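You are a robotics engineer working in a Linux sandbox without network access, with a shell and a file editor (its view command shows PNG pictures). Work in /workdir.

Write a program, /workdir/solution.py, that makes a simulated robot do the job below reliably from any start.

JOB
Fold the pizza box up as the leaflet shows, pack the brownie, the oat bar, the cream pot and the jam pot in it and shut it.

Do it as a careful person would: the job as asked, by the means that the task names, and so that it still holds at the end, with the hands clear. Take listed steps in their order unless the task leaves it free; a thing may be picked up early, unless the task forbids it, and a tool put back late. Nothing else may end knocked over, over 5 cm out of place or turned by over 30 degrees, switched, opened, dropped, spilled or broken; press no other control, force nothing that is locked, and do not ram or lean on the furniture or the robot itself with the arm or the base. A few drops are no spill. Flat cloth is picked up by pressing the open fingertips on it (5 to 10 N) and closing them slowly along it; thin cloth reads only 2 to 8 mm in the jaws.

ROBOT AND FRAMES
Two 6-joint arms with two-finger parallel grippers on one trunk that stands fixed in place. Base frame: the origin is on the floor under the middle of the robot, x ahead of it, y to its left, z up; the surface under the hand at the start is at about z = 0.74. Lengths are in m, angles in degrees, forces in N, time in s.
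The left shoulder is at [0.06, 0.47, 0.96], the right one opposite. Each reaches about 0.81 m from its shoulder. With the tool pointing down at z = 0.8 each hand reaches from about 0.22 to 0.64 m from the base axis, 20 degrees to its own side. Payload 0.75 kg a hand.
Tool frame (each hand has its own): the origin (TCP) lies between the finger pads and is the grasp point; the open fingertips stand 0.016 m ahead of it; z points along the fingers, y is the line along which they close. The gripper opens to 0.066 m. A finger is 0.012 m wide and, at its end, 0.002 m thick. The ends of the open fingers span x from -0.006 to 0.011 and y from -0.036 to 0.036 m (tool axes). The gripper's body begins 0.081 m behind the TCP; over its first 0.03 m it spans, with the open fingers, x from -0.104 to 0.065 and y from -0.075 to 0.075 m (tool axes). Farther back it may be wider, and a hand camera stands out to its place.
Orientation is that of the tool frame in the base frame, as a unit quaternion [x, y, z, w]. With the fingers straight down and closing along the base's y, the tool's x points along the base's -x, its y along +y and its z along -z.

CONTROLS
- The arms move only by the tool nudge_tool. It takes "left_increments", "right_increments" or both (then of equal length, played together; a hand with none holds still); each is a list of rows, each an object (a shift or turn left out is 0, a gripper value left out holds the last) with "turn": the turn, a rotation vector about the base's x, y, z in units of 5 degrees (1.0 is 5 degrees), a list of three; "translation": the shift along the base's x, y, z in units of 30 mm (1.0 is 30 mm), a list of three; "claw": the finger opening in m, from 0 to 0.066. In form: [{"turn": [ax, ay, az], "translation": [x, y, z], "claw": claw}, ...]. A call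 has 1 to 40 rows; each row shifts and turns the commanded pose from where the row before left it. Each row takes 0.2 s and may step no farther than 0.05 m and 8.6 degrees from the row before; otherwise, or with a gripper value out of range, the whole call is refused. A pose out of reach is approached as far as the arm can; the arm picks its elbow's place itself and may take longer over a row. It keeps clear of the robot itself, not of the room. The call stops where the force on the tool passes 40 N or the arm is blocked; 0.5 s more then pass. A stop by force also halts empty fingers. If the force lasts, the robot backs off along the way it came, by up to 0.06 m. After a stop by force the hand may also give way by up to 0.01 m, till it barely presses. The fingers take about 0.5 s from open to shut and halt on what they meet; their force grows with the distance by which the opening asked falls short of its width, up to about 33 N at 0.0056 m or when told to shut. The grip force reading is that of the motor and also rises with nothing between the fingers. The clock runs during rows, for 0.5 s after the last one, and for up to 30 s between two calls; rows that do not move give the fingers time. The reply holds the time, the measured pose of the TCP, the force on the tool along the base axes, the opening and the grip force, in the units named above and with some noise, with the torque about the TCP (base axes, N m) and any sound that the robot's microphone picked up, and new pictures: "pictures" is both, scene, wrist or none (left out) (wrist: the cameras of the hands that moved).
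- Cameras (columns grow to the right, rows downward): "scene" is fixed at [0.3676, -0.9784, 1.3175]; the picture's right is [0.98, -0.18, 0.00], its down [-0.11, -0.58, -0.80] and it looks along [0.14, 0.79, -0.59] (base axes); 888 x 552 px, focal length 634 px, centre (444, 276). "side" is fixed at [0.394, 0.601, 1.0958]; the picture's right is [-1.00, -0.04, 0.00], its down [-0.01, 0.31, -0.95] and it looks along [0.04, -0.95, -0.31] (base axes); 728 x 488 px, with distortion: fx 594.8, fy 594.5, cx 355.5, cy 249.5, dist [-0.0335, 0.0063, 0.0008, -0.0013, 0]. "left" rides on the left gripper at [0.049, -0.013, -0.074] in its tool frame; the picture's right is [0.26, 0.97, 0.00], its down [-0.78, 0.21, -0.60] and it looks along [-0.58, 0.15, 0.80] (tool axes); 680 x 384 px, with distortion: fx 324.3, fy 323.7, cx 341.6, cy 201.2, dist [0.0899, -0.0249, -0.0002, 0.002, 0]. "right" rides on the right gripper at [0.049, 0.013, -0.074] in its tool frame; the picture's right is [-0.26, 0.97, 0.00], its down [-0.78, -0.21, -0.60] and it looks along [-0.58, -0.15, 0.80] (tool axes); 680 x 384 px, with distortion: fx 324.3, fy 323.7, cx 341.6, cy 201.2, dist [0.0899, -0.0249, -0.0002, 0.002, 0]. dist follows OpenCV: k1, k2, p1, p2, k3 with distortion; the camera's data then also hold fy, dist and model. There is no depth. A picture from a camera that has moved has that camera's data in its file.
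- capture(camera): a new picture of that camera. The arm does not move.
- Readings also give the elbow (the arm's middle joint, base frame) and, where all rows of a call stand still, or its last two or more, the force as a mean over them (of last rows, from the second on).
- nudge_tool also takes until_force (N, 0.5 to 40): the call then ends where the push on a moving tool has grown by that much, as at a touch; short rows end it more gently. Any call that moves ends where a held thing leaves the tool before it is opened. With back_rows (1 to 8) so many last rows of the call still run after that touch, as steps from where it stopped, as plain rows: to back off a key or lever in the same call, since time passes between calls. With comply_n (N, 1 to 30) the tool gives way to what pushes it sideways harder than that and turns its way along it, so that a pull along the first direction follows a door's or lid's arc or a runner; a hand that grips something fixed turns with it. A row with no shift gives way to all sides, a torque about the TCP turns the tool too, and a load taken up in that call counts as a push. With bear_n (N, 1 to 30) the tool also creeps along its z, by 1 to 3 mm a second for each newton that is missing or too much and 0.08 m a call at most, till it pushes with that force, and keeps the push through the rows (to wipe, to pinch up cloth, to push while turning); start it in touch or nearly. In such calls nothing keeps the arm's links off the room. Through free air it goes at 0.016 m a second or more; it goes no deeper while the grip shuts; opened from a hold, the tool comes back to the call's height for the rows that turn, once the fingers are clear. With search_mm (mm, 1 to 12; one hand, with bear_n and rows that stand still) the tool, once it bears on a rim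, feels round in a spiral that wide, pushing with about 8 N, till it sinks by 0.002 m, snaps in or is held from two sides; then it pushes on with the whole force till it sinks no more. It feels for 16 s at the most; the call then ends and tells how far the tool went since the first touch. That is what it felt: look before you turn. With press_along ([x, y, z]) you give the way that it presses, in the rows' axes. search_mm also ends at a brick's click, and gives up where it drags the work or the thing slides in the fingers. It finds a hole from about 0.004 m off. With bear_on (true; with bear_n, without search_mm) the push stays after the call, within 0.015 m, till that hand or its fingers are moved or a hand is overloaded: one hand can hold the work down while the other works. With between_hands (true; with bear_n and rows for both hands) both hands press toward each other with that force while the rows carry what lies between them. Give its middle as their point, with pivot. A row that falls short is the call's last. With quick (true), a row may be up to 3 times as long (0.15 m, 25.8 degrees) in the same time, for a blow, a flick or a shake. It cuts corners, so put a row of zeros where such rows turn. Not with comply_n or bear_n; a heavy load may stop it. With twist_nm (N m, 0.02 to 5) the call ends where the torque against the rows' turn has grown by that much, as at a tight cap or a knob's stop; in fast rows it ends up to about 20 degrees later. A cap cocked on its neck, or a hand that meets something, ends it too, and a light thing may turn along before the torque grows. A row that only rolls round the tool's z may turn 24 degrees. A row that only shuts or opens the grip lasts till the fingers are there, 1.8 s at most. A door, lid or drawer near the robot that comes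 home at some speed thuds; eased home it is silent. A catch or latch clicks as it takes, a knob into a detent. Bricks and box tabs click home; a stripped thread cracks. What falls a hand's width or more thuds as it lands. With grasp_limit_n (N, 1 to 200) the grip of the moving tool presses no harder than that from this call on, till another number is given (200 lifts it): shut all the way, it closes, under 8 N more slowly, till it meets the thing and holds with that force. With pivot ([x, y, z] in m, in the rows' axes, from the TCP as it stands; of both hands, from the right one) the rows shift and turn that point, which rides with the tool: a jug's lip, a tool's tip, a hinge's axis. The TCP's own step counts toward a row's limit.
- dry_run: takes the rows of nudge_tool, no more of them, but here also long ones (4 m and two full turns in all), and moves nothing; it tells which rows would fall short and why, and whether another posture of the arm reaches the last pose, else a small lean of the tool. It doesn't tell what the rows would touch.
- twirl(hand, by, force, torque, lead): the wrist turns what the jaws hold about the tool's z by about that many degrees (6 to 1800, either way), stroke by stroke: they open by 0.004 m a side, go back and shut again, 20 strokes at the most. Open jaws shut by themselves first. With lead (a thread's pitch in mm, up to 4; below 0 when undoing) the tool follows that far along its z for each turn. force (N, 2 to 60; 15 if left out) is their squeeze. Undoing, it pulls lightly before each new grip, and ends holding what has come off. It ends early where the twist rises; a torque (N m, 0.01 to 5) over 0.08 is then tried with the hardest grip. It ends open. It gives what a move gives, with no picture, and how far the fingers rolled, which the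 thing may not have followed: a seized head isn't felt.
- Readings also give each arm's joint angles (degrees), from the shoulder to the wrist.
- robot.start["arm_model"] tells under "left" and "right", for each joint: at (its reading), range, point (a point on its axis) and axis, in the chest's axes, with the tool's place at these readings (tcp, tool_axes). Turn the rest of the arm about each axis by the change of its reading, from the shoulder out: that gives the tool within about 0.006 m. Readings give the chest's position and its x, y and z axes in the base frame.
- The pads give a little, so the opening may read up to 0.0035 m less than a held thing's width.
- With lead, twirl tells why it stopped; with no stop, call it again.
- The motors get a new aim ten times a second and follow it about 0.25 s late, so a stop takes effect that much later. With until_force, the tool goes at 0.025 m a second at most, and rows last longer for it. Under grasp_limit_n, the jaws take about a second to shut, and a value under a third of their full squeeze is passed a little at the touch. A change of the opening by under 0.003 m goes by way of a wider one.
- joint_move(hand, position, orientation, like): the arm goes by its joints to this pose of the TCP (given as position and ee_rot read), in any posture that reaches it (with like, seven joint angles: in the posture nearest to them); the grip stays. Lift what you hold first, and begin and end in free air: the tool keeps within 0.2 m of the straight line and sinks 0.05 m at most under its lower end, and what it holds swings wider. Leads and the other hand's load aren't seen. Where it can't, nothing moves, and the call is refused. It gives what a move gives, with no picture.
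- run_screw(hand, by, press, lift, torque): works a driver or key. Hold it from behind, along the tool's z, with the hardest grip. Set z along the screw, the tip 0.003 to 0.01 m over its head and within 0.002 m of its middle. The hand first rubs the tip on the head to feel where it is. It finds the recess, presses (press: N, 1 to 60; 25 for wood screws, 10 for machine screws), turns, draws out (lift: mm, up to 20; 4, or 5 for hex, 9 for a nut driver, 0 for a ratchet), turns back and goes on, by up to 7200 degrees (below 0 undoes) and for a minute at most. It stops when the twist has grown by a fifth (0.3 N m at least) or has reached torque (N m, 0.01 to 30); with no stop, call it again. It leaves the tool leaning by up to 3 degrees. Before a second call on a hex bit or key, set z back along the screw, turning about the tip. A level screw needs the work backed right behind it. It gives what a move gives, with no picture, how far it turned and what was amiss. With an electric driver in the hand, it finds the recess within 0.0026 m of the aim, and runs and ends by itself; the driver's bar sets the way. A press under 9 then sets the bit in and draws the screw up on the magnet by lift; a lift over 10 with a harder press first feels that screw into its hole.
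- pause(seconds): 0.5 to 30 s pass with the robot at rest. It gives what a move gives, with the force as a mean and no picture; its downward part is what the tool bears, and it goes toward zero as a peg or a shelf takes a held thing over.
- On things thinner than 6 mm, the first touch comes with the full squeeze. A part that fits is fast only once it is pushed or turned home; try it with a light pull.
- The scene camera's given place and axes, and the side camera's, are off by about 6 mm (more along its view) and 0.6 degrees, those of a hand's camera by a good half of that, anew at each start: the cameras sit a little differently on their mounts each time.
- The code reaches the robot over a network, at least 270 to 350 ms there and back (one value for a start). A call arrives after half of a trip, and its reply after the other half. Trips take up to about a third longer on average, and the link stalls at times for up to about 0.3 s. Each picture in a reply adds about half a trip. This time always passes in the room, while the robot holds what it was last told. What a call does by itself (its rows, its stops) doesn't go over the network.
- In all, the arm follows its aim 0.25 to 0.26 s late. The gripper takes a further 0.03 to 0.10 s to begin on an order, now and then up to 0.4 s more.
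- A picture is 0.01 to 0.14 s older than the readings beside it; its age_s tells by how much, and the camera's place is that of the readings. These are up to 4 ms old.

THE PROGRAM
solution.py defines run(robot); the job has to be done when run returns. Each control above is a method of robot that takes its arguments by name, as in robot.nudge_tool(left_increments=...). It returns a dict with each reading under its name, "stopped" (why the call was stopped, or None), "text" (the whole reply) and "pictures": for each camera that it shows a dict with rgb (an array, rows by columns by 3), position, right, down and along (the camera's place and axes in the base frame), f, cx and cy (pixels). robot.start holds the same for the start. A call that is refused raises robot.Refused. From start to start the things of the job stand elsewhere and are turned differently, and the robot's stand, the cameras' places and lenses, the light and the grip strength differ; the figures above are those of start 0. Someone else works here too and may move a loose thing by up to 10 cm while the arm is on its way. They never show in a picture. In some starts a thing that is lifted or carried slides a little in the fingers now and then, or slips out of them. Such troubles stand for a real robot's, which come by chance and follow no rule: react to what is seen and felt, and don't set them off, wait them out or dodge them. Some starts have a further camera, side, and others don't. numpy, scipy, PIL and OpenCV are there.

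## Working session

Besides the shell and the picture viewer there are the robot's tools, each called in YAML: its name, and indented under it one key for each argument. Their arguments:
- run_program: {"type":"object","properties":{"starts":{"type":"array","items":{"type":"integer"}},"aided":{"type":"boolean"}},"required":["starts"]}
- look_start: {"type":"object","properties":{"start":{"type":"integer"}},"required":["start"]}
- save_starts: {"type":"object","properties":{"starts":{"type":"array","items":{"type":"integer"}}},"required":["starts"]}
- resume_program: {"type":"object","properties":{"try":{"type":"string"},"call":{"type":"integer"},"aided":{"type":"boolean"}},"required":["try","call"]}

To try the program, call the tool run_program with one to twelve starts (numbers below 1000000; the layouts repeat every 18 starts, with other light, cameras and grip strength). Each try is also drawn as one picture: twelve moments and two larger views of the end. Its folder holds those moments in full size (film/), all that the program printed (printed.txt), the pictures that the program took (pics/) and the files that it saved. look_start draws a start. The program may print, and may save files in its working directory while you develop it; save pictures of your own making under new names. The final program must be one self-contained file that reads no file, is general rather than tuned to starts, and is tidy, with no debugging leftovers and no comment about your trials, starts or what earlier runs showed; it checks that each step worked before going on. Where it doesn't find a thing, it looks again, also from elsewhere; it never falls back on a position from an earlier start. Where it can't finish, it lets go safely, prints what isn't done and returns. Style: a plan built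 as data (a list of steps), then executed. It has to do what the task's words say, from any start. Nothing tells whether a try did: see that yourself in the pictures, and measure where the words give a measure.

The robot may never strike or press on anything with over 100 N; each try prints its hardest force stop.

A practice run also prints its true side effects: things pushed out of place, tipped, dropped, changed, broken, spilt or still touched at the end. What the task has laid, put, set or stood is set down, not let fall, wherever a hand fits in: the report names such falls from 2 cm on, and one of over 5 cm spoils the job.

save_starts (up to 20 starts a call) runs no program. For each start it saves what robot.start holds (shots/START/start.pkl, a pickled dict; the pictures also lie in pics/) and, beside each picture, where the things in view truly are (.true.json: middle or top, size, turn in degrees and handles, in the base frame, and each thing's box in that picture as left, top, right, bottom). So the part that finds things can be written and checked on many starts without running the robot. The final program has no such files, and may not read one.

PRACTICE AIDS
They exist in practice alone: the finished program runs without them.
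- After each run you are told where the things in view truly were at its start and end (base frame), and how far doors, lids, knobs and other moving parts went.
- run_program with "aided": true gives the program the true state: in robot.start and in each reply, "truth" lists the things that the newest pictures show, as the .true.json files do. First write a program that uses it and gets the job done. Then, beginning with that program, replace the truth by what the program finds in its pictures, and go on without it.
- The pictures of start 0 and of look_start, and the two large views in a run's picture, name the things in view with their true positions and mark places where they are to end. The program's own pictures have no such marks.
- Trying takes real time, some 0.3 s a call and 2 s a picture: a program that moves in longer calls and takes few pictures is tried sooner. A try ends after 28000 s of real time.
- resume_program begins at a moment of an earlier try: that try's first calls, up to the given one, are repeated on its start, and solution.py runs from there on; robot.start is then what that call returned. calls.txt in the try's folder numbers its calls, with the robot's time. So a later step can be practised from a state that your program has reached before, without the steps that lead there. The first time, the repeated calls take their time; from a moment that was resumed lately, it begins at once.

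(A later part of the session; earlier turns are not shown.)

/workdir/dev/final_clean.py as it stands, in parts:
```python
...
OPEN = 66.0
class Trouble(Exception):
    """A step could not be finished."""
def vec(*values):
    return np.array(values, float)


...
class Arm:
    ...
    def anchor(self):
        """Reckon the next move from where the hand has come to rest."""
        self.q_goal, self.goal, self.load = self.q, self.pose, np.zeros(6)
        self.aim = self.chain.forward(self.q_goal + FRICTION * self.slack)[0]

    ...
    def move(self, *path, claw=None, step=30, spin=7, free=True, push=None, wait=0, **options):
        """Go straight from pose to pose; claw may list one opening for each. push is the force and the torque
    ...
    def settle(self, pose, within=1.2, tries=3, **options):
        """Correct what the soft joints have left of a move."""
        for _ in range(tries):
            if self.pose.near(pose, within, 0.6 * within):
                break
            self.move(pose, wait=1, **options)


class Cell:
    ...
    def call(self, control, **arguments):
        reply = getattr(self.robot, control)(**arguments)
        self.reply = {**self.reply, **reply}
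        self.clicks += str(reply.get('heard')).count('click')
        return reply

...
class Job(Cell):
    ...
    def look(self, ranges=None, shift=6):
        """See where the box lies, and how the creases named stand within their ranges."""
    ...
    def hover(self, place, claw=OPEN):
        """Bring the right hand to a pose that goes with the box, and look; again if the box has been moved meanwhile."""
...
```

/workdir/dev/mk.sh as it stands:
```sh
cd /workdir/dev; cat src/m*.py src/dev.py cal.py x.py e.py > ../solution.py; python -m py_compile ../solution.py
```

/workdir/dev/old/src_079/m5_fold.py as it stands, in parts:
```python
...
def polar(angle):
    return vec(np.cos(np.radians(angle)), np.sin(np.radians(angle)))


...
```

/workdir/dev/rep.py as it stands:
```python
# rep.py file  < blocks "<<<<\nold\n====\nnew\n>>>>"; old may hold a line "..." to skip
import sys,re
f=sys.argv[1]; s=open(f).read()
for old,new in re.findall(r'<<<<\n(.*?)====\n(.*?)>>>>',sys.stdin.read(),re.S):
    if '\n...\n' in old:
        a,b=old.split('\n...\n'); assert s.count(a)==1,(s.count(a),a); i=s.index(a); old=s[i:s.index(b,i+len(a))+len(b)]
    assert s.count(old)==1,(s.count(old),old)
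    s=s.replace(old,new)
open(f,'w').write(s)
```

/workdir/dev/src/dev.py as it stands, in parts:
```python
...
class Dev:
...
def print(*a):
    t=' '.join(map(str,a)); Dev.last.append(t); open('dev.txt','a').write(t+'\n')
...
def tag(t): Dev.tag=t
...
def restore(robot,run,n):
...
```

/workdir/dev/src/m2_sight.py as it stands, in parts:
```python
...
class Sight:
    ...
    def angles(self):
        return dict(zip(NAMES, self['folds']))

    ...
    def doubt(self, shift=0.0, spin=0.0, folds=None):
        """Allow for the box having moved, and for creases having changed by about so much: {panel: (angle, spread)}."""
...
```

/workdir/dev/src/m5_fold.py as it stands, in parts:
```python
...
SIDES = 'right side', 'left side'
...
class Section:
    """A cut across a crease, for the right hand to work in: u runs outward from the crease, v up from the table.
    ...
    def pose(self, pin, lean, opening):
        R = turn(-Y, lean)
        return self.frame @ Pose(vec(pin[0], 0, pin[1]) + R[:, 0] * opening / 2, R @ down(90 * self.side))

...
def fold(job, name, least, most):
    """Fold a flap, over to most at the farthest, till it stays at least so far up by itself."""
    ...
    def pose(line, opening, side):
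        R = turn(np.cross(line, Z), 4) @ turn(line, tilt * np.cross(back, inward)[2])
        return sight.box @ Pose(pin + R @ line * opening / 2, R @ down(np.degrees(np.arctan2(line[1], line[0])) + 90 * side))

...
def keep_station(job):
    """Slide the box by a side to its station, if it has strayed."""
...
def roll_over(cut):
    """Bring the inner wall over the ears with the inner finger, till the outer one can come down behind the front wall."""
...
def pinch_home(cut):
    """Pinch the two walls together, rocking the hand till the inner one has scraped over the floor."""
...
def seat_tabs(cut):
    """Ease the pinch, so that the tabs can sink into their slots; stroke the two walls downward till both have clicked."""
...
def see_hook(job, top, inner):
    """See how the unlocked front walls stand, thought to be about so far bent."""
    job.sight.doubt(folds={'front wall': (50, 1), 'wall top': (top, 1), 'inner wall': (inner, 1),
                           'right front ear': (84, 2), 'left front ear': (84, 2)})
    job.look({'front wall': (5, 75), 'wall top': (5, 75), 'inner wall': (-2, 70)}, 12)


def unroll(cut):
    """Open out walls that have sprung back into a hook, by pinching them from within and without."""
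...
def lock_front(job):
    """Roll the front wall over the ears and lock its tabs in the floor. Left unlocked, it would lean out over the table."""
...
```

```bash
cd /workdir/runs; grep -E "lock_" 108_start149/dev.log | sed -E 's/q4=[0-9,-]+ //; s/ +/ /g' | cut -c1-150 | tail -42; awk '$1>=443 && $1<=512{printf "%s:%.1f%s ", $1,$2-p,($4=="capture"?"c":$4=="pause"?"p":"")} {p=$2}' 107_start149/calls.txt; echo;echo; awk '$1>=405{printf "%s:%.1f%s ", $1,$2-p,($4=="capture"?"c":$4=="pause"?"p":"")} {p=$2}' 108_start149/calls.txt; echo; echo; awk '($1>=584 && $1<=606)||($1>=669&&$1<=693)||($1>=749&&$1<=774){printf "%s:%.1f%s ", $1,$2-p,($4=="capture"?"c":$4=="pause"?"p":"")} {p=$2}' 107_start149/calls.txt
```

```text
396 lock_ r in[-32.7 102.4] out[ 33.3 104.2] F=[-1. -1. 4.] w=66.0 g=0 FW=53.7 WT=57.2 IW=0.9 RS=79.9 LS=78.4 RFE=81.7 LFE=79.0
399 lock_ r in[-9.2 28.7] out[20.3 23. ] F=[-1. -1. 4.] w=30.0 g=0 FW=53.7 WT=57.2 IW=0.9 RS=79.9 LS=78.4 RFE=81.7 LFE=79.0
400 lock_ r in[ 4.6 25.1] out[ 6.3 24.8] F=[-2. -2. 9.] w=1.8 g=33 FW=53.6 WT=57.2 IW=0.9 RS=78.6 LS=78.4 RFE=81.6 LFE=79.0
401 lock_ r in[-4.4 25.4] out[-2.2 25.6] F=[5. 5. 4.] w=2.2 g=33 FW=52.8 WT=57.2 IW=0.9 RS=92.1 LS=78.4 RFE=88.5 LFE=78.7
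402 lock_ r in[-13.9 25.1] out[15.9 24.8] F=[-5. -5. -4.] w=29.8 g=0 FW=52.8 WT=57.2 IW=0.9 RS=85.8 LS=78.4 RFE=84.1 LFE=78.7
403 lock_ r in[-33.2 93.3] out[32.6 93.7] F=[ 0. 0. -5.] w=65.8 g=0 FW=52.8 WT=57.2 IW=0.9 RS=85.8 LS=78.4 RFE=84.1 LFE=78.7
 see 405 lock_ RS=85/86 box=[ 387. -282. 170.] e=[ 3.8 -3.5] t=862
406 lock_ r in[-37.2 93.7] out[28.6 92.6] F=[-6. -3. 1.] w=65.8 g=0 FW=52.8 WT=57.2 IW=0.9 RS=85.8 LS=78.4 RFE=84.1 LFE=78.7
409 lock_ r in[-7.2 33.2] out[22.1 27.8] F=[1. 1. 3.] w=29.8 g=0 FW=52.8 WT=57.2 IW=0.9 RS=85.8 LS=78.4 RFE=84.1 LFE=78.7
410 lock_ r in[ 5.5 30. ] out[ 7.4 29.6] F=[ 2. 2. 10.] w=1.9 g=33 FW=52.2 WT=57.2 IW=0.9 RS=85.8 LS=77.8 RFE=83.9 LFE=78.0
411 lock_ r in[-1.2 30.7] out[ 1. 31.] F=[8. 4. 2.] w=2.2 g=33 FW=51.9 WT=57.2 IW=0.9 RS=85.7 LS=92.2 RFE=83.8 LFE=88.5
412 lock_ r in[-14.9 27.4] out[14.9 26.8] F=[-7. -4. 1.] w=29.8 g=0 FW=51.9 WT=57.2 IW=0.9 RS=85.7 LS=85.3 RFE=83.8 LFE=83.5
413 lock_ r in[-33.7 91.1] out[32.1 90.2] F=[-1. -0. -5.] w=65.8 g=0 FW=51.9 WT=57.2 IW=0.9 RS=85.7 LS=85.3 RFE=83.8 LFE=83.5
 see 415 lock_ LS=85/85 LFE=77/84 box=[ 387. -283. 171.] e=[ 3.3 -3.9] t=881
416 lock_ r in[ 31.1 105.8] out[ 82.9 131.7] F=[ 6. -7. -2.] w=57.9 g=0 FW=51.9 WT=57.2 IW=0.9 RS=85.7 LS=85.3 RFE=83.8 LFE=83.5
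 see 418 lock_ LFE=77/84 box=[ 387. -283. 171.] e=[ 3.2 -4.1] t=889
419 lock_ r in[22.7 89.6] out[ 72.7 118.7] F=[ 3. -2. 2.] w=57.9 g=0 FW=51.9 WT=57.2 IW=0.9 RS=85.7 LS=85.3 RFE=83.8 LFE=83.5
420 lock_ r in[21.1 83.7] out[ 70.9 113.1] F=[1. 0. 3.] w=57.9 g=0 FW=51.9 WT=57.2 IW=0.9 RS=85.7 LS=85.3 RFE=83.8 LFE=83.5
421 lock_ r in[19.7 81.2] out[ 69.9 110.1] F=[-5. 6. 1.] w=57.9 g=0 FW=51.9 WT=57.2 IW=0.9 RS=85.7 LS=85.3 RFE=83.8 LFE=83.5
422 lock_ r in[20.7 81.7] out[ 70.8 110.8] F=[-4. 5. -1.] w=57.9 g=0 FW=51.9 WT=57.2 IW=0.9 RS=85.7 LS=85.3 RFE=83.8 LFE=83.5
423 lock_ r in[ 4.8 70.9] out[54.9 99.6] F=[ 4. -6. -2.] w=57.8 g=0 FW=49.8 WT=76.1 IW=1.8 RS=85.7 LS=85.1 RFE=83.4 LFE=82.9
424 lock_ r in[-5.5 66.5] out[44.6 95.4] F=[ 4. -5. -3.] w=57.8 g=0 FW=56.7 WT=81.5 IW=2.2 RS=85.0 LS=84.4 RFE=84.3 LFE=83.9
425 lock_ r in[-19.4 60.9] out[35.4 79.5] F=[-6. 5. 1.] w=57.8 g=0 FW=66.5 WT=85.7 IW=2.5 RS=84.5 LS=83.8 RFE=85.8 LFE=85.5
426 lock_ r in[-29. 53.8] out[28.7 59.3] F=[-6. 4. 4.] w=57.9 g=0 FW=74.7 WT=88.0 IW=4.7 RS=84.9 LS=84.6 RFE=93.6 LFE=94.9
427 lock_ r in[-35.5 43.5] out[21.9 35.8] F=[-6. 4. 4.] w=58.0 g=0 FW=81.0 WT=96.4 IW=6.0 RS=90.5 LS=90.5 RFE=99.0 LFE=99.1
428 lock_ r in[-36. 43.2] out[20.6 31.3] F=[-6. 4. 6.] w=57.9 g=0 FW=81.2 WT=96.4 IW=6.3 RS=90.6 LS=90.6 RFE=98.8 LFE=98.7
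429 lock_ r in[-35.5 39.9] out[ 7.3 30.7] F=[ 9. -6. 3.] w=43.8 g=0 FW=83.2 WT=94.6 IW=11.7 RS=91.6 LS=91.5 RFE=99.7 LFE=99.0
430 lock_ r in[-35.6 36.5] out[ 5.2 30.4] F=[ 7. -2. 8.] w=41.3 g=6 FW=84.1 WT=92.4 IW=18.2 RS=92.0 LS=91.9 RFE=98.4 LFE=97.6
431 lock_ r in[-33.4 30.4] out[ 4.9 27.4] F=[ 6. -1. 10.] w=38.5 g=5 FW=84.7 WT=81.4 IW=41.1 RS=92.0 LS=92.0 RFE=96.0 LFE=95.9
432 lock_ r in[-32.7 29.3] out[ 5.1 26.5] F=[ 4. -0. 8.] w=37.9 g=3 FW=84.8 WT=81.5 IW=43.0 RS=92.0 LS=92.0 RFE=95.2 LFE=95.2
433 lock_ r in[-37. 18.8] out[-3.8 15.7] F=[ 2. -1. 5.] w=33.3 g=3 FW=87.9 WT=96.7 IW=41.4 RS=89.9 LS=89.9 RFE=89.5 LFE=89.5
434 lock_ r in[-30.4 7.9] out[-5.1 7.6] F=[ 6. -5. 1.] w=25.3 g=4 FW=88.5 WT=97.8 IW=58.6 RS=90.0 LS=90.0 RFE=89.5 LFE=89.5
435 lock_ r in[-27.7 3.7] out[-1.6 6.7] F=[ 5. -3. 2.] w=26.2 g=7 FW=88.6 WT=97.2 IW=60.4 RS=90.0 LS=90.0 RFE=89.5 LFE=89.5
436 lock_ r in[-18.8 4.7] out[-9.9 5.8] F=[ 3. -2. 0.] w=8.9 g=33 FW=90.5 WT=70.8 IW=109.4 RS=88.2 LS=88.2 RFE=89.9 LFE=89.9
437 lock_ r in[-23.8 2.5] out[-14.6 2.5] F=[-2. 3. 15.] w=9.2 g=7 heard: click, click FW=89.6 WT=80.9 IW=99.6 RS=88.7 LS=88.7 RFE=89.6 LFE=89.6
438 lock_ r in[-27. 4.7] out[-8.9 4.5] F=[-4. 4. -0.] w=18.1 g=0 FW=89.4 WT=81.2 IW=97.8 RS=88.7 LS=88.7 RFE=89.5 LFE=89.5
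439 lock_ r in[-31.8 5.1] out[-2.7 4.8] F=[-4. 4. 0.] w=29.1 g=0 FW=89.4 WT=81.2 IW=97.8 RS=88.7 LS=88.7 RFE=89.5 LFE=89.5
440 lock_ r in[-27.5 97.7] out[38.5 97. ] F=[-7. 5. -1.] w=66.0 g=0 FW=89.4 WT=81.2 IW=97.8 RS=88.7 LS=88.7 RFE=89.5 LFE=89.5
 see 442 lock_ RS=88/89 LS=89/89 box=[ 382. -301. 170.] e=[ 3.4 -5.2] t=937
 share 443 lock_ 0.00 FW=89 IW=98 LBE=88 LFE=90 LW=1 LS=89 RBE=86 RFE=90 RS=89 WT=81 box=[ 379. -296. 741.] 171.0 tilt=0
MARK 443 lock_ t=937
443:4.4 444:1.9 445:1.8 446:10.9p 447:2.0 448:1.9 449:2.9 450:0.4c 451:0.7c 452:3.9 453:0.3c 454:0.6c 455:2.5 456:1.2 457:1.3 458:1.2 459:2.3 460:2.1 461:1.7 462:1.6 463:1.3 464:1.9 465:1.7 466:1.3 467:1.2 468:1.3 469:1.2 470:1.9 471:1.8 472:1.9 473:2.9 474:0.3c 475:0.7c 476:1.9c 477:0.6c 478:0.6c 479:5.7 480:0.4c 481:0.6c 482:3.7 483:1.8 484:2.3 485:1.9 486:1.6 487:0.4c 488:0.6c 489:5.1 490:0.4c 491:0.6c 492:3.6 493:1.3 494:1.3 495:1.2 496:1.4 497:1.7 498:2.0 499:2.2 500:1.8 501:2.0 502:2.8p 503:2.4 504:3.1 505:0.3c 506:0.6c 507:3.9 508:1.8 509:1.9 510:10.8p 511:2.1 512:1.8 

405:0.6c 406:4.2 407:0.5c 408:0.7c 409:3.6 410:2.0 411:2.9 412:2.6 413:1.8 414:0.6c 415:0.7c 416:6.6 417:0.6c 418:0.7c 419:2.5 420:1.4 421:1.4 422:1.5 423:2.5 424:1.8 425:2.2 426:2.3 427:2.2 428:1.7 429:2.0 430:2.2 431:2.3 432:1.6 433:2.3 434:2.0 435:2.6 436:2.0 437:2.6 438:2.1 439:2.0 440:3.1 441:0.5c 442:0.7c 443:1.9c 444:0.5c 

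584:0.3c 585:0.8c 586:3.8 587:1.3 588:1.2 589:1.5 590:1.8 591:1.5 592:1.8 593:1.9 594:2.0 595:2.3 596:3.1 597:0.4c 598:0.7c 599:4.1 600:0.4c 601:0.7c 602:3.8 603:1.9 604:1.9 605:10.8p 606:2.1 669:1.8 670:1.7 671:0.4c 672:0.7c 673:5.2 674:0.4c 675:0.6c 676:3.6 677:1.3 678:1.2 679:1.3 680:1.6 681:1.9 682:1.5 683:1.6 684:2.4 685:2.4 686:8.9p 687:2.4 688:3.1 689:0.3c 690:0.8c 691:5.8 692:0.4c 693:0.7c 749:1.9 750:1.8 751:0.3c 752:0.7c 753:5.2 754:0.3c 755:0.8c 756:3.5 757:1.3 758:1.3 759:1.4 760:1.7 761:2.0 762:2.2 763:2.2 764:1.6 765:1.8 766:2.9 767:0.3c 768:0.7c 769:4.5 770:1.3 771:1.3 772:1.4 773:1.5 774:1.6 
```

```bash
cd /workdir/runs; awk '$1>=372{printf "%s%.1f%s ", ($1%20==0?"["$1"]":""),$2-p,($4=="capture"?"c":$4=="pause"?"p":"")} {p=$2}' 107_start149/calls.txt | sed 's/0\.[0-9]c 0\.[0-9]c/LOOK/g'; echo; python3 - <<'E'
import glob,cv2,numpy as np,os
ims=[]
for n in (443,475,490,511,554,564,584,605,637,649,669,692,729,749,773,816):
    p=glob.glob(f'107_start149/pics/{n}_right.png')[0]
    im=cv2.resize(cv2.imread(p)[0:330,100:600],(300,198)); im=(255*(im/255.)**.8).astype(np.uint8); cv2.putText(im,str(n),(2,14),0,.5,(0,0,255),2); ims.append(im)
cv2.imwrite('../dev/a.png',np.vstack([np.hstack(ims[i:i+4]) for i in range(0,16,4)]))
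E
```

```text
4.3 1.2 1.3 1.3 1.5 1.5 2.1 1.9 [380]1.7 8.8p 2.5 3.1 LOOK 5.7 LOOK 3.7 1.9 2.7 2.4 1.7 LOOK 4.4 LOOK 3.6 [400]1.8 2.7 2.4 1.7 LOOK 6.6 LOOK 2.6 1.3 2.2 1.9 1.9 2.0 2.1 1.5 1.6 2.2 1.2 [420]1.5 1.2 1.3 1.7 1.7 1.9 1.8 1.9 2.4 2.5 2.5 2.5 3.1 1.8 1.9 3.2 1.9 2.9 LOOK [440]1.7c LOOK 4.4 1.9 1.8 10.9p 2.0 1.9 2.9 LOOK 3.9 LOOK 2.5 1.2 1.3 1.2 2.3 [460]2.1 1.7 1.6 1.3 1.9 1.7 1.3 1.2 1.3 1.2 1.9 1.8 1.9 2.9 LOOK 1.9c LOOK 5.7 [480]LOOK 3.7 1.8 2.3 1.9 1.6 LOOK 5.1 LOOK 3.6 1.3 1.3 1.2 1.4 1.7 2.0 2.2 [500]1.8 2.0 2.8p 2.4 3.1 LOOK 3.9 1.8 1.9 10.8p 2.1 1.8 2.5 LOOK 5.7 LOOK 3.7 [520]1.3 1.3 1.2 1.9 2.0 1.9 1.6 LOOK 3.6 1.8 2.7 2.5 1.6 LOOK 3.9 LOOK 3.3 [540]1.9 2.4 2.7 1.7 LOOK 6.2 LOOK 2.3 1.2 1.3 1.3 2.0 2.1 2.1 1.4 1.9 1.9 1.6 [560]1.7 1.9 1.3 1.2 1.3 1.8 1.7 2.9 LOOK 2.4c LOOK 5.4 LOOK 3.9 1.8 2.3 1.8 [580]1.8 0.3c 1.3c 5.5 LOOK 3.8 1.3 1.2 1.5 1.8 1.5 1.8 1.9 2.0 2.3 3.1 LOOK 4.1 [600]LOOK 3.8 1.9 1.9 10.8p 2.1 1.8 2.5 LOOK 6.4 LOOK 4.1 1.8 2.7 2.5 1.7 0.3c [620]0.7c 4.6 LOOK 3.7 1.9 2.7 2.5 1.8 LOOK 6.8 LOOK 2.8 1.3 1.2 1.3 1.5 2.2 [640]3.2 2.0 1.9 1.4 1.9 1.6 1.8 1.6 2.6 1.3 1.2 1.3 1.9 1.8 2.9 LOOK 3.4c LOOK [660]6.0 LOOK 4.0 1.3 1.3 1.2 1.9 3.3 1.8 1.7 LOOK 5.2 LOOK 3.6 1.3 1.2 1.3 [680]1.6 1.9 1.5 1.6 2.4 2.4 8.9p 2.4 3.1 LOOK 5.8 LOOK 3.9 1.8 2.7 2.5 1.7 0.3c [700]0.6c 4.4 LOOK 3.7 1.9 2.6 2.5 1.6 LOOK 6.0 LOOK 2.8 1.2 1.3 1.3 1.6 2.3 [720]2.3 2.0 1.9 1.5 1.8 1.4 1.6 2.2 1.3 1.2 1.3 1.3 1.8 1.9 1.8 2.9 LOOK 2.6c 0.6c [740]0.6c 5.7 LOOK 3.7 1.3 1.3 1.8 2.9 1.9 1.8 LOOK 5.2 LOOK 3.5 1.3 1.3 1.4 [760]1.7 2.0 2.2 2.2 1.6 1.8 2.9 LOOK 4.5 1.3 1.3 1.4 1.5 1.6 2.8 8.9p 2.2 2.9 0.3c [780]0.8c 3.6 2.1 1.5 1.6 2.1 3.4 
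```

View /workdir/dev/a.png

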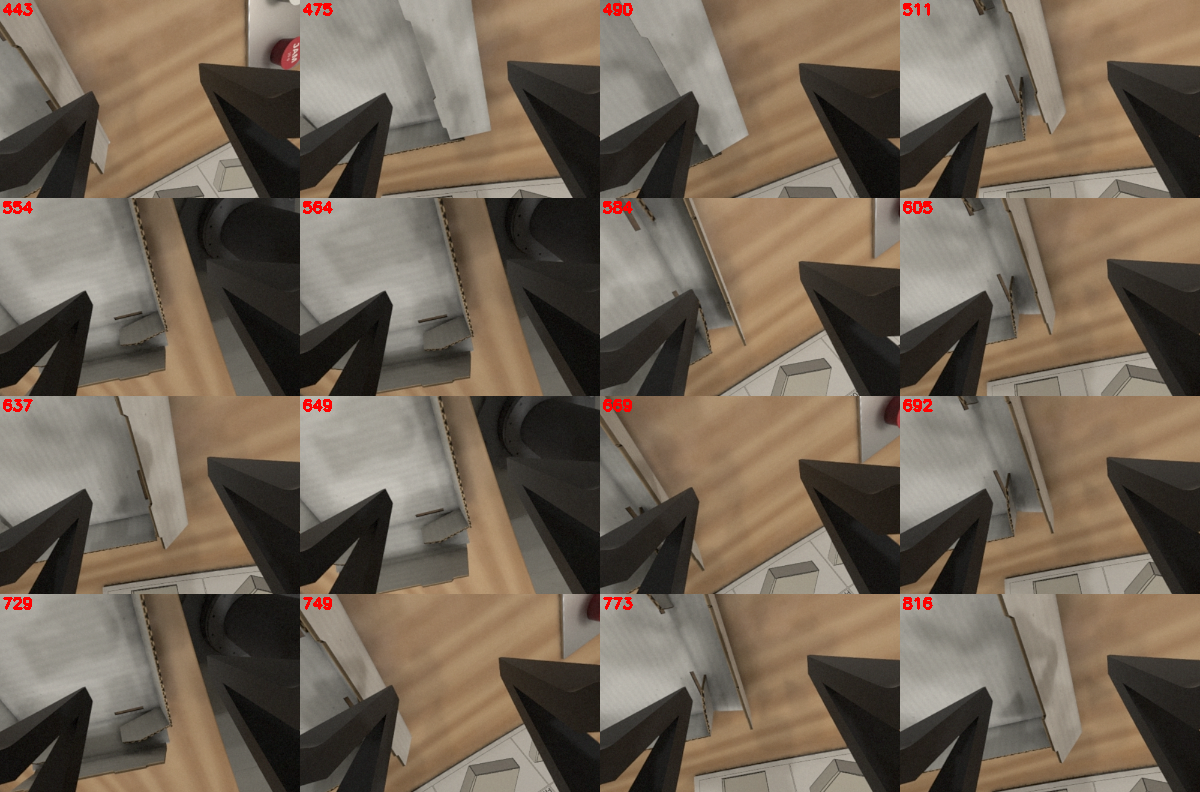

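```bash
cd /workdir/dev; cat > e.py <<'E'
def main(robot):
    job=restore(robot,'108_start149',443); Dev.n=1000
    for a in (job.left,job.right): a.claw=a.claw_sent=a.width; a.slack=np.zeros(6); a.anchor()
    Dev.show=('front wall','wall top','inner wall','right side','left side','right front ear','left front ear'); count=[0]; sight=job.sight
    tag('lock_'); sight.doubt(8,2,dict.fromkeys(SIDES,(82,4)))
    see_hook(job,55,25); Dev.loud=3
    keep_station(job); fold(job,'front wall',40,93)
    if sight.angles['wall top'] + sight.angles['inner wall'] > 70: unroll(Section(job,'front wall'))
    keep_station(job)
    global let_walls_go
    go0=let_walls_go
    def let_walls_go(cut):
        go0(cut); raise Trouble('one retry')
    lock_front(job)
E
sh mk.sh
```

```text
(no output)
```

resume_program:
  try: "107_start149"
  call: 442
  aided: true

```text
start 149: the program ran to its end; ended at 998 s after 32 calls; force stops 1, the hardest at 40 N; side effects: none; picture: runs/109_start149/film.png
truly, at the start (base frame, m): pizza box middle [0.423, -0.178, 0.741], turned 151.0 degrees; brownie middle [0.442, 0.25, 0.757], turned 4.0 degrees; pizza box inside top [0.422, -0.179, 0.743], turned 151.0 degrees; oat bar middle [0.535, 0.247, 0.755], turned 87.0 degrees; cream pot middle [0.443, 0.14, 0.755], turned 0.0 degrees; jam pot middle [0.533, 0.14, 0.755], turned 0.0 degrees; pizza box right front ear middle [0.385, -0.024, 0.741], turned to 0.0 degrees (shut 90.0, open 0.0); pizza box right side middle [0.328, -0.125, 0.741], turned to 0.0 degrees (shut 90.0, open 0.0); pizza box front wall middle [0.478, -0.079, 0.741], turned to -0.0 degrees (shut 90.0, open 0.0); pizza box wall top middle [0.49, -0.057, 0.741], turned to -0.0 degrees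 (shut 90.0, open 0.0); pizza box inner wall middle [0.502, -0.036, 0.741], turned to 0.0 degrees (shut 90.0, open 0.0); snack tray middle [0.487, 0.195, 0.742], turned 0.0 degrees; pizza box right back ear middle [0.274, -0.223, 0.741], turned to 0.0 degrees (shut 90.0, open 0.0); pizza box back wall middle [0.367, -0.276, 0.741], turned to -0.0 degrees (shut 90.0, open 0.0); pizza box left front ear middle [0.573, -0.13, 0.741], turned to -0.0 degrees (shut 90.0, open 0.0); pizza box left side middle [0.517, -0.23, 0.741], turned to 0.0 degrees (shut 90.0, open 0.0)
truly, at the end (base frame, m): pizza box middle [0.389, -0.306, 0.742], turned 174.0 degrees; brownie middle [0.442, 0.25, 0.757], turned 4.0 degrees; pizza box inside top [0.389, -0.308, 0.743], turned 174.0 degrees; oat bar middle [0.535, 0.247, 0.755], turned 87.0 degrees; cream pot middle [0.443, 0.14, 0.755], turned 0.0 degrees; jam pot middle [0.533, 0.14, 0.755], turned 0.0 degrees; pizza box inner wall middle [0.403, -0.174, 0.777], turned to 72.6 degrees (shut 90.0, open 0.0); pizza box wall top middle [0.403, -0.171, 0.755], turned to 19.6 degrees (shut 90.0, open 0.0); pizza box front wall middle [0.401, -0.194, 0.747], turned to 15.2 degrees (shut 90.0, open 0.0); pizza box left front ear middle [0.461, -0.218, 0.765], turned to 76.1 degrees (shut 90.0, open 0.0); pizza box right front ear middle [0.337, -0.206, 0.765], turned to 78.5 degrees (shut 90.0, open 0.0); pizza box left side middle [0.477, -0.315, 0.763], turned to 85.3 degrees (shut 90.0, open 0.0); pizza box right side middle [0.301, -0.297, 0.763], turned to 85.4 degrees (shut 90.0, open 0.0); blue tea towel middle [0.4, 0.545, 0.767], its own corners [[0.459, 0.624, 0.75], [0.409, 0.577, 0.745], [0.317, 0.462, 0.746], [0.435, 0.555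, 0.773]], 19% lying open; pizza box left back ear middle [0.443, -0.402, 0.765], turned to 86.0 degrees (shut 90.0, open 0.0); pizza box right back ear middle [0.316, -0.389, 0.765], turned to 85.4 degrees (shut 90.0, open 0.0)
truly, parts that move: pizza box right front ear turns from 90 (shut) to 0 (open) degrees: 0 at the start, -20.2 to 134.8 on the way, 78.5 at the end; pizza box right side turns from 90 (shut) to 0 (open) degrees: 0 at the start, 0 to 143.1 on the way, 85.4 at the end; pizza box front wall turns from 90 (shut) to 0 (open) degrees: -0 at the start, -0.2 to 94.2 on the way, 15.2 at the end; pizza box wall top turns from 90 (shut) to 0 (open) degrees: -0 at the start, -0.1 to 112.2 on the way, 19.6 at the end; pizza box inner wall turns from 90 (shut) to 0 (open) degrees: 0 at the start, -1.1 to 137.2 on the way, 72.6 at the end; pizza box right back ear turns from 90 (shut) to 0 (open) degrees: 0 at the start, -20.2 to 145.9 on the way, 85.4 at the end; pizza box back wall turns from 90 (shut) to 0 (open) degrees: -0 at the start, -1.9 to 2.1 on the way, -0.3 at the end; pizza box left front ear turns from 90 (shut) to 0 (open) degrees: -0 at the start, -19.5 to 130.8 on the way, 76.1 at the end
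TROUBLE 1031 lock_ one retry
END FW=15 IW=73 LBE=86 LFE=76 LW=1 LS=85 RBE=85 RFE=78 RS=85 WT=20 box=[ 389. -306.  742.] 174.0 tilt=0
```

```bash
cd /workdir/runs; sed -E 's/q4=[0-9,-]+ //; s/ +/ /g; s/lock_ r //; s/ F=\[[^]]*\]//' 109_start149/dev.log | cut -c1-160
```

```text
 see 1002 lock_ FW=56/54 WT=30/38 IW=51/80 box=[ 392. -265. 174.] e=[ 3.9 -5.3] t=928
1003 in[-22.3 15.2] out[43.7 14.6] w=66.0 g=0 FW=54.5 WT=38.5 IW=80.3 RS=86.6 LS=86.6 RFE=84.9 LFE=84.9
1004 in[-16.7 15.7] out[17.9 20.2] w=34.9 g=33 FW=60.6 WT=27.7 IW=91.1 RS=86.6 LS=86.6 RFE=90.7 LFE=90.7
1005 in[-16.8 28.8] out[18.1 28.7] w=34.9 g=33 FW=51.1 WT=27.1 IW=91.6 RS=86.0 LS=86.0 RFE=83.9 LFE=83.9
1007 in[-11.5 27.7] out[38.4 27.9] w=49.9 g=0 FW=48.0 WT=34.7 IW=81.9 RS=85.4 LS=85.0 RFE=82.7 LFE=82.4
1008 in[-16.3 28.9] out[44.8 28.8] w=61.1 g=0 FW=48.0 WT=34.7 IW=81.7 RS=85.4 LS=85.0 RFE=82.7 LFE=82.4
1009 in[-22.9 99.7] out[43.1 99.4] w=66.0 g=0 FW=48.0 WT=34.7 IW=81.7 RS=85.4 LS=85.0 RFE=82.7 LFE=82.4
 see 1011 lock_ FW=68/48 WT=22/35 IW=72/82 box=[ 396. -270. 174.] e=[ 3.2 -4.6] t=957
1012 in[ 3.8 92.2] out[ 59.2 109.3] w=58.0 g=0 FW=48.0 WT=34.7 IW=81.7 RS=85.4 LS=85.0 RFE=82.7 LFE=82.4
 see 1014 lock_ FW=66/48 WT=23/35 IW=74/82 box=[ 396. -270. 174.] e=[ 3.1 -4.8] t=963
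1015 in[-6.7 66.7] out[48.8 83.7] w=58.0 g=0 FW=48.0 WT=34.7 IW=81.7 RS=85.4 LS=85.0 RFE=82.7 LFE=82.4
1016 in[-10.2 62.7] out[45.4 79.3] w=58.0 g=0 FW=48.0 WT=34.7 IW=81.7 RS=85.4 LS=85.0 RFE=82.7 LFE=82.4
1017 in[-29.7 52.8] out[28. 58.1] w=58.0 g=0 FW=48.0 WT=34.7 IW=81.7 RS=85.4 LS=85.0 RFE=82.7 LFE=82.4
1018 in[-31.6 47.7] out[26.2 40.9] w=58.2 g=0 FW=44.0 WT=40.0 IW=79.0 RS=85.4 LS=85.2 RFE=81.8 LFE=81.6
1019 in[-39.2 39.8] out[17.4 27.4] w=58.0 g=0 FW=20.5 WT=44.9 IW=79.6 RS=85.4 LS=85.4 RFE=79.3 LFE=76.2
1020 in[-40.2 34.7] out[ 2.6 25.1] w=43.9 g=0 FW=17.1 WT=45.7 IW=80.0 RS=85.4 LS=85.4 RFE=79.2 LFE=76.7
1021 in[-34. 30.3] out[-3.2 25.2] w=31.2 g=1 FW=17.2 WT=46.6 IW=80.5 RS=85.4 LS=85.4 RFE=79.1 LFE=76.6
1022 in[-16.2 24.8] out[-13.8 24.6] w=2.4 g=12 FW=0.3 WT=21.6 IW=63.7 RS=85.4 LS=85.3 RFE=78.7 LFE=76.3
1023 in[-14.5 23.1] out[-12. 23.1] w=2.5 g=12 FW=0.1 WT=9.3 IW=78.5 RS=85.4 LS=85.3 RFE=78.7 LFE=76.3
1024 in[-14.6 23.1] out[-12.2 23.1] w=2.4 g=11 FW=0.1 WT=8.8 IW=79.5 RS=85.4 LS=85.3 RFE=78.7 LFE=76.3
1025 in[-14.9 22.8] out[-12.5 22.9] w=2.4 g=12 FW=0.1 WT=7.8 IW=81.2 RS=85.4 LS=85.3 RFE=78.7 LFE=76.3
1026 in[-15.3 22.2] out[-13.1 22.3] w=2.2 g=12 FW=0.1 WT=1.7 IW=88.3 RS=85.4 LS=85.3 RFE=78.7 LFE=76.3
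1027 in[-15.7 21.1] out[-13.2 21.2] w=2.5 g=12 FW=0.1 WT=0.9 IW=89.4 RS=85.4 LS=85.3 RFE=78.7 LFE=76.3
1028 in[-16.5 4.3] out[-14. 4.6] w=2.5 g=12 FW=-0.1 WT=0.5 IW=95.8 RS=85.4 LS=85.3 RFE=78.5 LFE=76.1
1029 in[-1.6 7.6] out[0.5 7.8] w=2.2 g=11 FW=2.2 WT=15.8 IW=79.2 RS=85.4 LS=85.3 RFE=78.5 LFE=76.1
1030 in[-6.6 7.4] out[6.6 9. ] w=13.3 g=0 FW=6.2 WT=19.6 IW=79.1 RS=85.4 LS=85.3 RFE=78.5 LFE=76.1
1031 in[-25. 106.9] out[ 40.5 107.1] w=65.5 g=0 FW=15.2 WT=19.6 IW=72.6 RS=85.4 LS=85.3 RFE=78.5 LFE=76.1
TROUBLE 1031 lock_ one retry
END FW=15 IW=73 LBE=86 LFE=76 LW=1 LS=85 RBE=85 RFE=78 RS=85 WT=20 box=[ 389. -306. 742.] 174.0 tilt=0
```

```bash
cd /workdir/dev; cp -r src old/src_106; python3 rep.py src/m5_fold.py <<'E'
<<<<
def roll_down(cut):
====
def stand_hook(cut):
    """Stand up walls that keep a hook deep enough to clear the ears: the outer finger pushes, the inner one stays over the hook."""
    def behind(u, v, lean, opening):
        return cut.pose(vec(u, v) - opening * polar(lean), lean, opening)

    cut.job.hover(lambda: cut.pose((-22, 105), 0, OPEN))
    cut.arm.move(behind(44, 60, -24, 44), behind(41, 38, -24, 44), claw=44, step=12)
    cut.arm.settle(behind(39, 35, -24, 44))
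    for stage in [(28, 35, -24, 44), (17, 33, -22, 40), (9, 31, -19, 40), (4, 29, -16, 36)]:
        cut.arm.move(behind(*stage), claw=stage[-1], step=4, wait=1)


def roll_down(cut):
>>>>
<<<<
    """Open out walls that have sprung back into a hook, by pinching them from within and without."""
====
    """Open out walls that have sprung back into a hook, by pinching them from within and without. False if it is too deep to give."""
>>>>
<<<<
    job.call('pause', seconds=10)
    arm.move(cut.pose((-12, 28), 0, 50), claw=50, free=False, step=4, wait=2)
    let_walls_go(cut)
    see_hook(job, 20, 28)
====
    opened = arm.width < 20
    job.call('pause', seconds=10 if opened else 0.5)
    arm.move(cut.pose((-12, 28), 0, 50), claw=50, free=False, step=4, wait=2)
    let_walls_go(cut)
    see_hook(job, *((20, 28) if opened else (36, 80)))
    return opened
>>>>
<<<<
    job.look({'front wall': (5, 75), 'wall top': (5, 75), 'inner wall': (-2, 70)}, 12)
====
    job.look({'front wall': (5, 75), 'wall top': (5, 75), 'inner wall': (-2, max(70, inner + 15))}, 12)
>>>>
<<<<
    sight = job.sight
    for _ in range(5):
        for side in SIDES:
====
    sight, deep = job.sight, False
    for _ in range(5):
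        for side in SIDES:
>>>>
<<<<
        roll_over(cut)
====
        (stand_hook if deep else roll_over)(cut)
>>>>
<<<<
        if sight.angles['wall top'] + sight.angles['inner wall'] > 70:
            unroll(Section(job, 'front wall'))
====
        deep = sight.angles['wall top'] + sight.angles['inner wall'] > 70 and not unroll(Section(job, 'front wall'))
>>>>
E
cat > e.py <<'E'
def main(robot):
    job=restore(robot,'108_start149',443); Dev.n=1000
    for a in (job.left,job.right): a.claw=a.claw_sent=a.width; a.slack=np.zeros(6); a.anchor()
    Dev.show=('front wall','wall top','inner wall','right side','right front ear','left front ear'); count=[0]; sight=job.sight
    tag('lock_'); sight.doubt(8,2,dict.fromkeys(SIDES,(86,2)))
    see_hook(job,55,25)
    keep_station(job); fold(job,'front wall',40,93)
    deep=sight.angles['wall top'] + sight.angles['inner wall'] > 70 and not unroll(Section(job,'front wall'))
    keep_station(job); print('deep',deep); Dev.loud=3
    cut, job.clicks = Section(job, 'front wall'), 0
    stand_hook(cut); roll_down(cut); pinch_home(cut)
    if 6 < cut.arm.width < 16: seat_tabs(cut)
    let_walls_go(cut)
E
sh mk.sh
```

```text
(no output)
```

resume_program:
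  try: "107_start149"
  call: 442
  aided: true

```text
start 149: the program ran to its end; ended at 984 s after 30 calls; force stops 1, the hardest at 45 N; side effects: none; picture: runs/110_start149/film.png
truly, at the start (base frame, m): pizza box middle [0.423, -0.178, 0.741], turned 151.0 degrees; brownie middle [0.442, 0.25, 0.757], turned 4.0 degrees; pizza box inside top [0.422, -0.179, 0.743], turned 151.0 degrees; oat bar middle [0.535, 0.247, 0.755], turned 87.0 degrees; cream pot middle [0.443, 0.14, 0.755], turned 0.0 degrees; jam pot middle [0.533, 0.14, 0.755], turned 0.0 degrees; pizza box right front ear middle [0.385, -0.024, 0.741], turned to 0.0 degrees (shut 90.0, open 0.0); pizza box right side middle [0.328, -0.125, 0.741], turned to 0.0 degrees (shut 90.0, open 0.0); pizza box front wall middle [0.478, -0.079, 0.741], turned to -0.0 degrees (shut 90.0, open 0.0); pizza box wall top middle [0.49, -0.057, 0.741], turned to -0.0 degrees (shut 90.0, open 0.0); pizza box inner wall middle [0.502, -0.036, 0.741], turned to 0.0 degrees (shut 90.0, open 0.0); snack tray middle [0.487, 0.195, 0.742], turned 0.0 degrees; pizza box right back ear middle [0.274, -0.223, 0.741], turned to 0.0 degrees (shut 90.0, open 0.0); pizza box back wall middle [0.367, -0.276, 0.741], turned to -0.0 degrees (shut 90.0, open 0.0); pizza box left front ear middle [0.573, -0.13, 0.741], turned to -0.0 degrees (shut 90.0, open 0.0); pizza box left side middle [0.517, -0.23, 0.741], turned to 0.0 degrees (shut 90.0, open 0.0)
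truly, at the end (base frame, m): pizza box middle [0.401, -0.288, 0.741], turned 174.0 degrees; brownie middle [0.442, 0.25, 0.757], turned 4.0 degrees; pizza box inside top [0.401, -0.29, 0.743], turned 174.0 degrees; oat bar middle [0.535, 0.247, 0.755], turned 87.0 degrees; cream pot middle [0.443, 0.14, 0.755], turned 0.0 degrees; jam pot middle [0.533, 0.14, 0.755], turned 0.0 degrees; pizza box inner wall middle [0.411, -0.192, 0.787], turned to 80.5 degrees (shut 90.0, open 0.0); pizza box wall top middle [0.413, -0.171, 0.779], turned to 34.3 degrees (shut 90.0, open 0.0); pizza box front wall middle [0.412, -0.184, 0.759], turned to 53.2 degrees (shut 90.0, open 0.0); pizza box right front ear middle [0.349, -0.191, 0.766], turned to 83.1 degrees (shut 90.0, open 0.0); pizza box left front ear middle [0.472, -0.203, 0.766], turned to 83.0 degrees (shut 90.0, open 0.0); pizza box right side middle [0.313, -0.279, 0.763], turned to 84.3 degrees (shut 90.0, open 0.0); pizza box left side middle [0.489, -0.297, 0.763], turned to 84.2 degrees (shut 90.0, open 0.0); blue tea towel middle [0.4, 0.545, 0.767], its own corners [[0.459, 0.624, 0.75], [0.409, 0.577, 0.745], [0.317, 0.462, 0.746], [0.435, 0.555, 0.773]], 19% lying open; pizza box right back ear middle [0.328, -0.371, 0.765], turned to 85.5 degrees (shut 90.0, open 0.0); pizza box left back ear middle [0.456, -0.384, 0.765], turned to 86.1 degrees (shut 90.0, open 0.0)
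truly, parts that move: pizza box right front ear turns from 90 (shut) to 0 (open) degrees: 0 at the start, 0 to 107.6 on the way, 83.1 at the end; pizza box right side turns from 90 (shut) to 0 (open) degrees: 0 at the start, 0 to 91.7 on the way, 84.3 at the end; pizza box front wall turns from 90 (shut) to 0 (open) degrees: -0 at the start, -0 to 77.7 on the way, 53.2 at the end; pizza box wall top turns from 90 (shut) to 0 (open) degrees: -0 at the start, -0 to 38.8 on the way, 34.3 at the end; pizza box inner wall turns from 90 (shut) to 0 (open) degrees: 0 at the start, 0 to 92.7 on the way, 80.5 at the end; pizza box right back ear turns from 90 (shut) to 0 (open) degrees: 0 at the start, 0 to 85.7 on the way, 85.5 at the end; pizza box back wall turns from 90 (shut) to 0 (open) degrees: -0 at the start, -0 to 1.2 on the way, 0.1 at the end; pizza box left front ear turns from 90 (shut) to 0 (open) degrees: -0 at the start, -0 to 108.1 on the way, 83 at the end
1029 lock_ r in[-21.3 111.8] out[ 44.5 112.3] F=[-7.  6.  1.] q4=3,63 w=65.8 g=0   FW=53.2 WT=34.3 IW=80.5 RS=84.3 RFE=83.1 LFE=83.0
END FW=53 IW=80 LBE=86 LFE=83 LW=1 LS=84 RBE=86 RFE=83 RS=84 WT=34 box=[ 401. -288.  741.] 174.0 tilt=0
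```

```bash
cd /workdir/runs; sed -E 's/q4=[0-9,-]+ //; s/ +/ /g; s/lock_ r //; s/ F=\[[^]]*\]//' 110_start149/dev.log | cut -c1-160
```

```text
 see 1002 lock_ FW=56/54 WT=26/38 IW=57/80 box=[ 392. -265. 174.] e=[ 3.7 -5.3] t=928
 see 1011 lock_ FW=32/48 WT=16/35 IW=87/82 box=[ 396. -270. 174.] e=[ 3.5 -5.3] t=946
deep True
1012 in[ 1.5 61.7] out[41.9 44.3] w=43.9 g=0 FW=47.6 WT=35.0 IW=81.7 RS=85.4 RFE=82.6 LFE=82.3
1013 in[-1.5 51.8] out[38.6 34. ] w=43.9 g=0 FW=47.6 WT=35.0 IW=81.7 RS=85.4 RFE=82.6 LFE=82.3
1014 in[-13. 49.1] out[26.8 30.9] w=43.8 g=0 FW=57.2 WT=36.5 IW=81.2 RS=85.3 RFE=92.5 LFE=93.3
1015 in[-20.3 48.1] out[16.7 33.3] w=39.9 g=1 FW=59.0 WT=37.3 IW=80.8 RS=85.9 RFE=94.1 LFE=94.8
1016 in[-26.6 47. ] out[11.1 33.9] w=39.9 g=1 FW=63.5 WT=37.3 IW=80.6 RS=86.7 RFE=99.5 LFE=100.1
1017 in[-30.5 42.4] out[ 4.4 32.8] w=36.2 g=1 FW=71.6 WT=38.8 IW=81.5 RS=91.7 RFE=107.6 LFE=108.1
1018 in[-30.6 41.7] out[ 4.2 36.6] w=35.2 g=5 FW=73.7 WT=31.3 IW=89.7 RS=87.2 RFE=87.8 LFE=107.6
1019 in[-31. 41.4] out[ 3.8 36.4] w=35.2 g=6 FW=74.2 WT=31.2 IW=89.7 RS=87.2 RFE=88.1 LFE=107.5
1020 in[-31.7 40.8] out[ 3.1 36. ] w=35.1 g=5 FW=75.1 WT=31.1 IW=89.8 RS=87.0 RFE=88.3 LFE=107.5
1021 in[-32.5 40.6] out[ 2.1 35.8] w=34.9 g=5 FW=76.2 WT=31.0 IW=89.8 RS=86.7 RFE=87.9 LFE=107.6
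1022 in[-33.3 39.7] out[ 1.1 34.8] w=34.8 g=4 FW=77.7 WT=29.6 IW=91.1 RS=86.6 RFE=88.1 LFE=107.6
1023 in[-39.2 39.7] out[ 2.2 33.9] w=41.8 g=16 stopped in row 3 (right hand): the force on the tool passed its limit at 45 N (t FW=60.9 WT=25.2 IW=92.7 RS=86.1 
1024 in[-45.5 9.4] out[-10.1 4. ] w=35.8 g=5 stopped in row 5 (right hand): the held thing left the tool; the commanded pose FW=52.8 WT=34.1 IW=83.0 RS=85.4 RFE
1025 in[-37.9 2.8] out[-4. 1.4] w=33.9 g=4 FW=54.2 WT=31.1 IW=85.7 RS=85.1 RFE=83.8 LFE=83.8
1026 in[-29.8 3. ] out[3.9 6.8] w=33.9 g=4 FW=62.5 WT=31.1 IW=82.7 RS=84.5 RFE=85.1 LFE=85.0
1027 in[-30.5 8.3] out[ 2.2 12.4] w=32.9 g=29 FW=61.5 WT=26.4 IW=87.8 RS=84.4 RFE=84.8 LFE=84.7
1028 in[-35.9 8.2] out[ 7.6 13.5] w=43.8 g=0 FW=54.9 WT=34.0 IW=81.4 RS=84.4 RFE=83.5 LFE=83.4
1029 in[-21.3 111.8] out[ 44.5 112.3] w=65.8 g=0 FW=53.2 WT=34.3 IW=80.5 RS=84.3 RFE=83.1 LFE=83.0
END FW=53 IW=80 LBE=86 LFE=83 LW=1 LS=84 RBE=86 RFE=83 RS=84 WT=34 box=[ 401. -288. 741.] 174.0 tilt=0
```

```bash
cd /workdir && cp dev/final_106.py solution.py && wc solution.py && python3 -m py_compile solution.py && grep -nE "truth|open\(|pickle|imwrite|\.save|start [0-9]|DEBUG|debug" solution.py | head -20; ls
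```

```text
 1943 12003 94776 solution.py
__pycache__
dev
pics
runs
shots
solution.py
start0
```

```bash
cd /workdir && sed -n 1,60p solution.py && grep -n "#" solution.py | head -80
```

```text
"""Fold a pizza box blank, pack four snacks in it and shut it.

Lengths are in mm and angles in degrees. The box frame lies on the table under the middle of
the box's floor: x toward its right side, y toward its lid, z up.
"""
import cv2
import numpy as np
from scipy.ndimage import map_coordinates
from scipy.optimize import minimize
from scipy.spatial.transform import Rotation

X, Y, Z = np.eye(3)
TIP = np.array([3.2, 0, 16])
OPEN = 66.0


class Trouble(Exception):
    """A step could not be finished."""


def vec(*values):
    return np.array(values, float)


def unit(v):
    return v / np.linalg.norm(v, axis=-1, keepdims=True)


def polar(angle):
    return vec(np.cos(np.radians(angle)), np.sin(np.radians(angle)))


def ramp(value, low, high):
    return np.clip((value - low) / (high - low), 0, 1)


def turn(axis, angle):
    return cv2.Rodrigues(np.radians(angle) * np.asarray(axis, float))[0]


def rotvec(R):
    return Rotation.from_matrix(R).as_rotvec(degrees=True)


def wrap(angle):
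    return (angle + 180) % 360 - 180


class Pose:
    """A rigid placement; pose @ pose chains two, pose(points) carries points."""

    def __init__(self, p=(0, 0, 0), R=np.eye(3)):
        self.p, self.R = np.array(p, float), R

    def __matmul__(self, other):
        return Pose(self(other.p), self.R @ other.R)

    def __call__(self, points):
        return np.asarray(points, float) @ self.R.T + self.p

588:# Rays of the right hand's camera in the tool's axes: its middle, and one that passes clear of the fingers.
869:# For each flap: its length from the crease, where along the crease the hand takes it, and how far the hand may lean.
1056:            # A side that is folded far over presses its ears on the card below, which bends them outward.
1293:# The left hand's opening while it straddles the crease between the lid and its flap.
```

```bash
cd /workdir && ls runs | tail -30; ls runs/*start153* | head -30; md5sum solution.py dev/final_106.py; find runs -name "*.py" | grep -E "10[67]_" | xargs -r md5sum | head -20
```

```text
104_start124
104_start125
104_start126
104_start127
104_start128
104_start129
104_start134
104_start135
105_start0
106_start136
106_start137
106_start138
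106_start139
106_start140
106_start141
106_start142
106_start143
106_start144
106_start145
106_start146
106_start147
107_start148
107_start149
107_start150
107_start151
107_start152
107_start153
108_start149
109_start149
110_start149
calls.txt
film
film.png
pics
printed.txt
solution.py
97d5268c1644390c8ee859c6399c5331  solution.py
97d5268c1644390c8ee859c6399c5331  dev/final_106.py
97d5268c1644390c8ee859c6399c5331  runs/107_start153/solution.py
97d5268c1644390c8ee859c6399c5331  runs/106_start139/solution.py
97d5268c1644390c8ee859c6399c5331  runs/107_start149/solution.py
97d5268c1644390c8ee859c6399c5331  runs/107_start148/solution.py
97d5268c1644390c8ee859c6399c5331  runs/106_start138/solution.py
97d5268c1644390c8ee859c6399c5331  runs/106_start144/solution.py
97d5268c1644390c8ee859c6399c5331  runs/107_start152/solution.py
97d5268c1644390c8ee859c6399c5331  runs/106_start141/solution.py
97d5268c1644390c8ee859c6399c5331  runs/106_start137/solution.py
97d5268c1644390c8ee859c6399c5331  runs/107_start151/solution.py
97d5268c1644390c8ee859c6399c5331  runs/106_start143/solution.py
97d5268c1644390c8ee859c6399c5331  runs/106_start142/solution.py
97d5268c1644390c8ee859c6399c5331  runs/106_start146/solution.py
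97d5268c1644390c8ee859c6399c5331  runs/106_start140/solution.py
97d5268c1644390c8ee859c6399c5331  runs/107_start150/solution.py
97d5268c1644390c8ee859c6399c5331  runs/106_start147/solution.py
97d5268c1644390c8ee859c6399c5331  runs/106_start145/solution.py
97d5268c1644390c8ee859c6399c5331  runs/106_start136/solution.py
```

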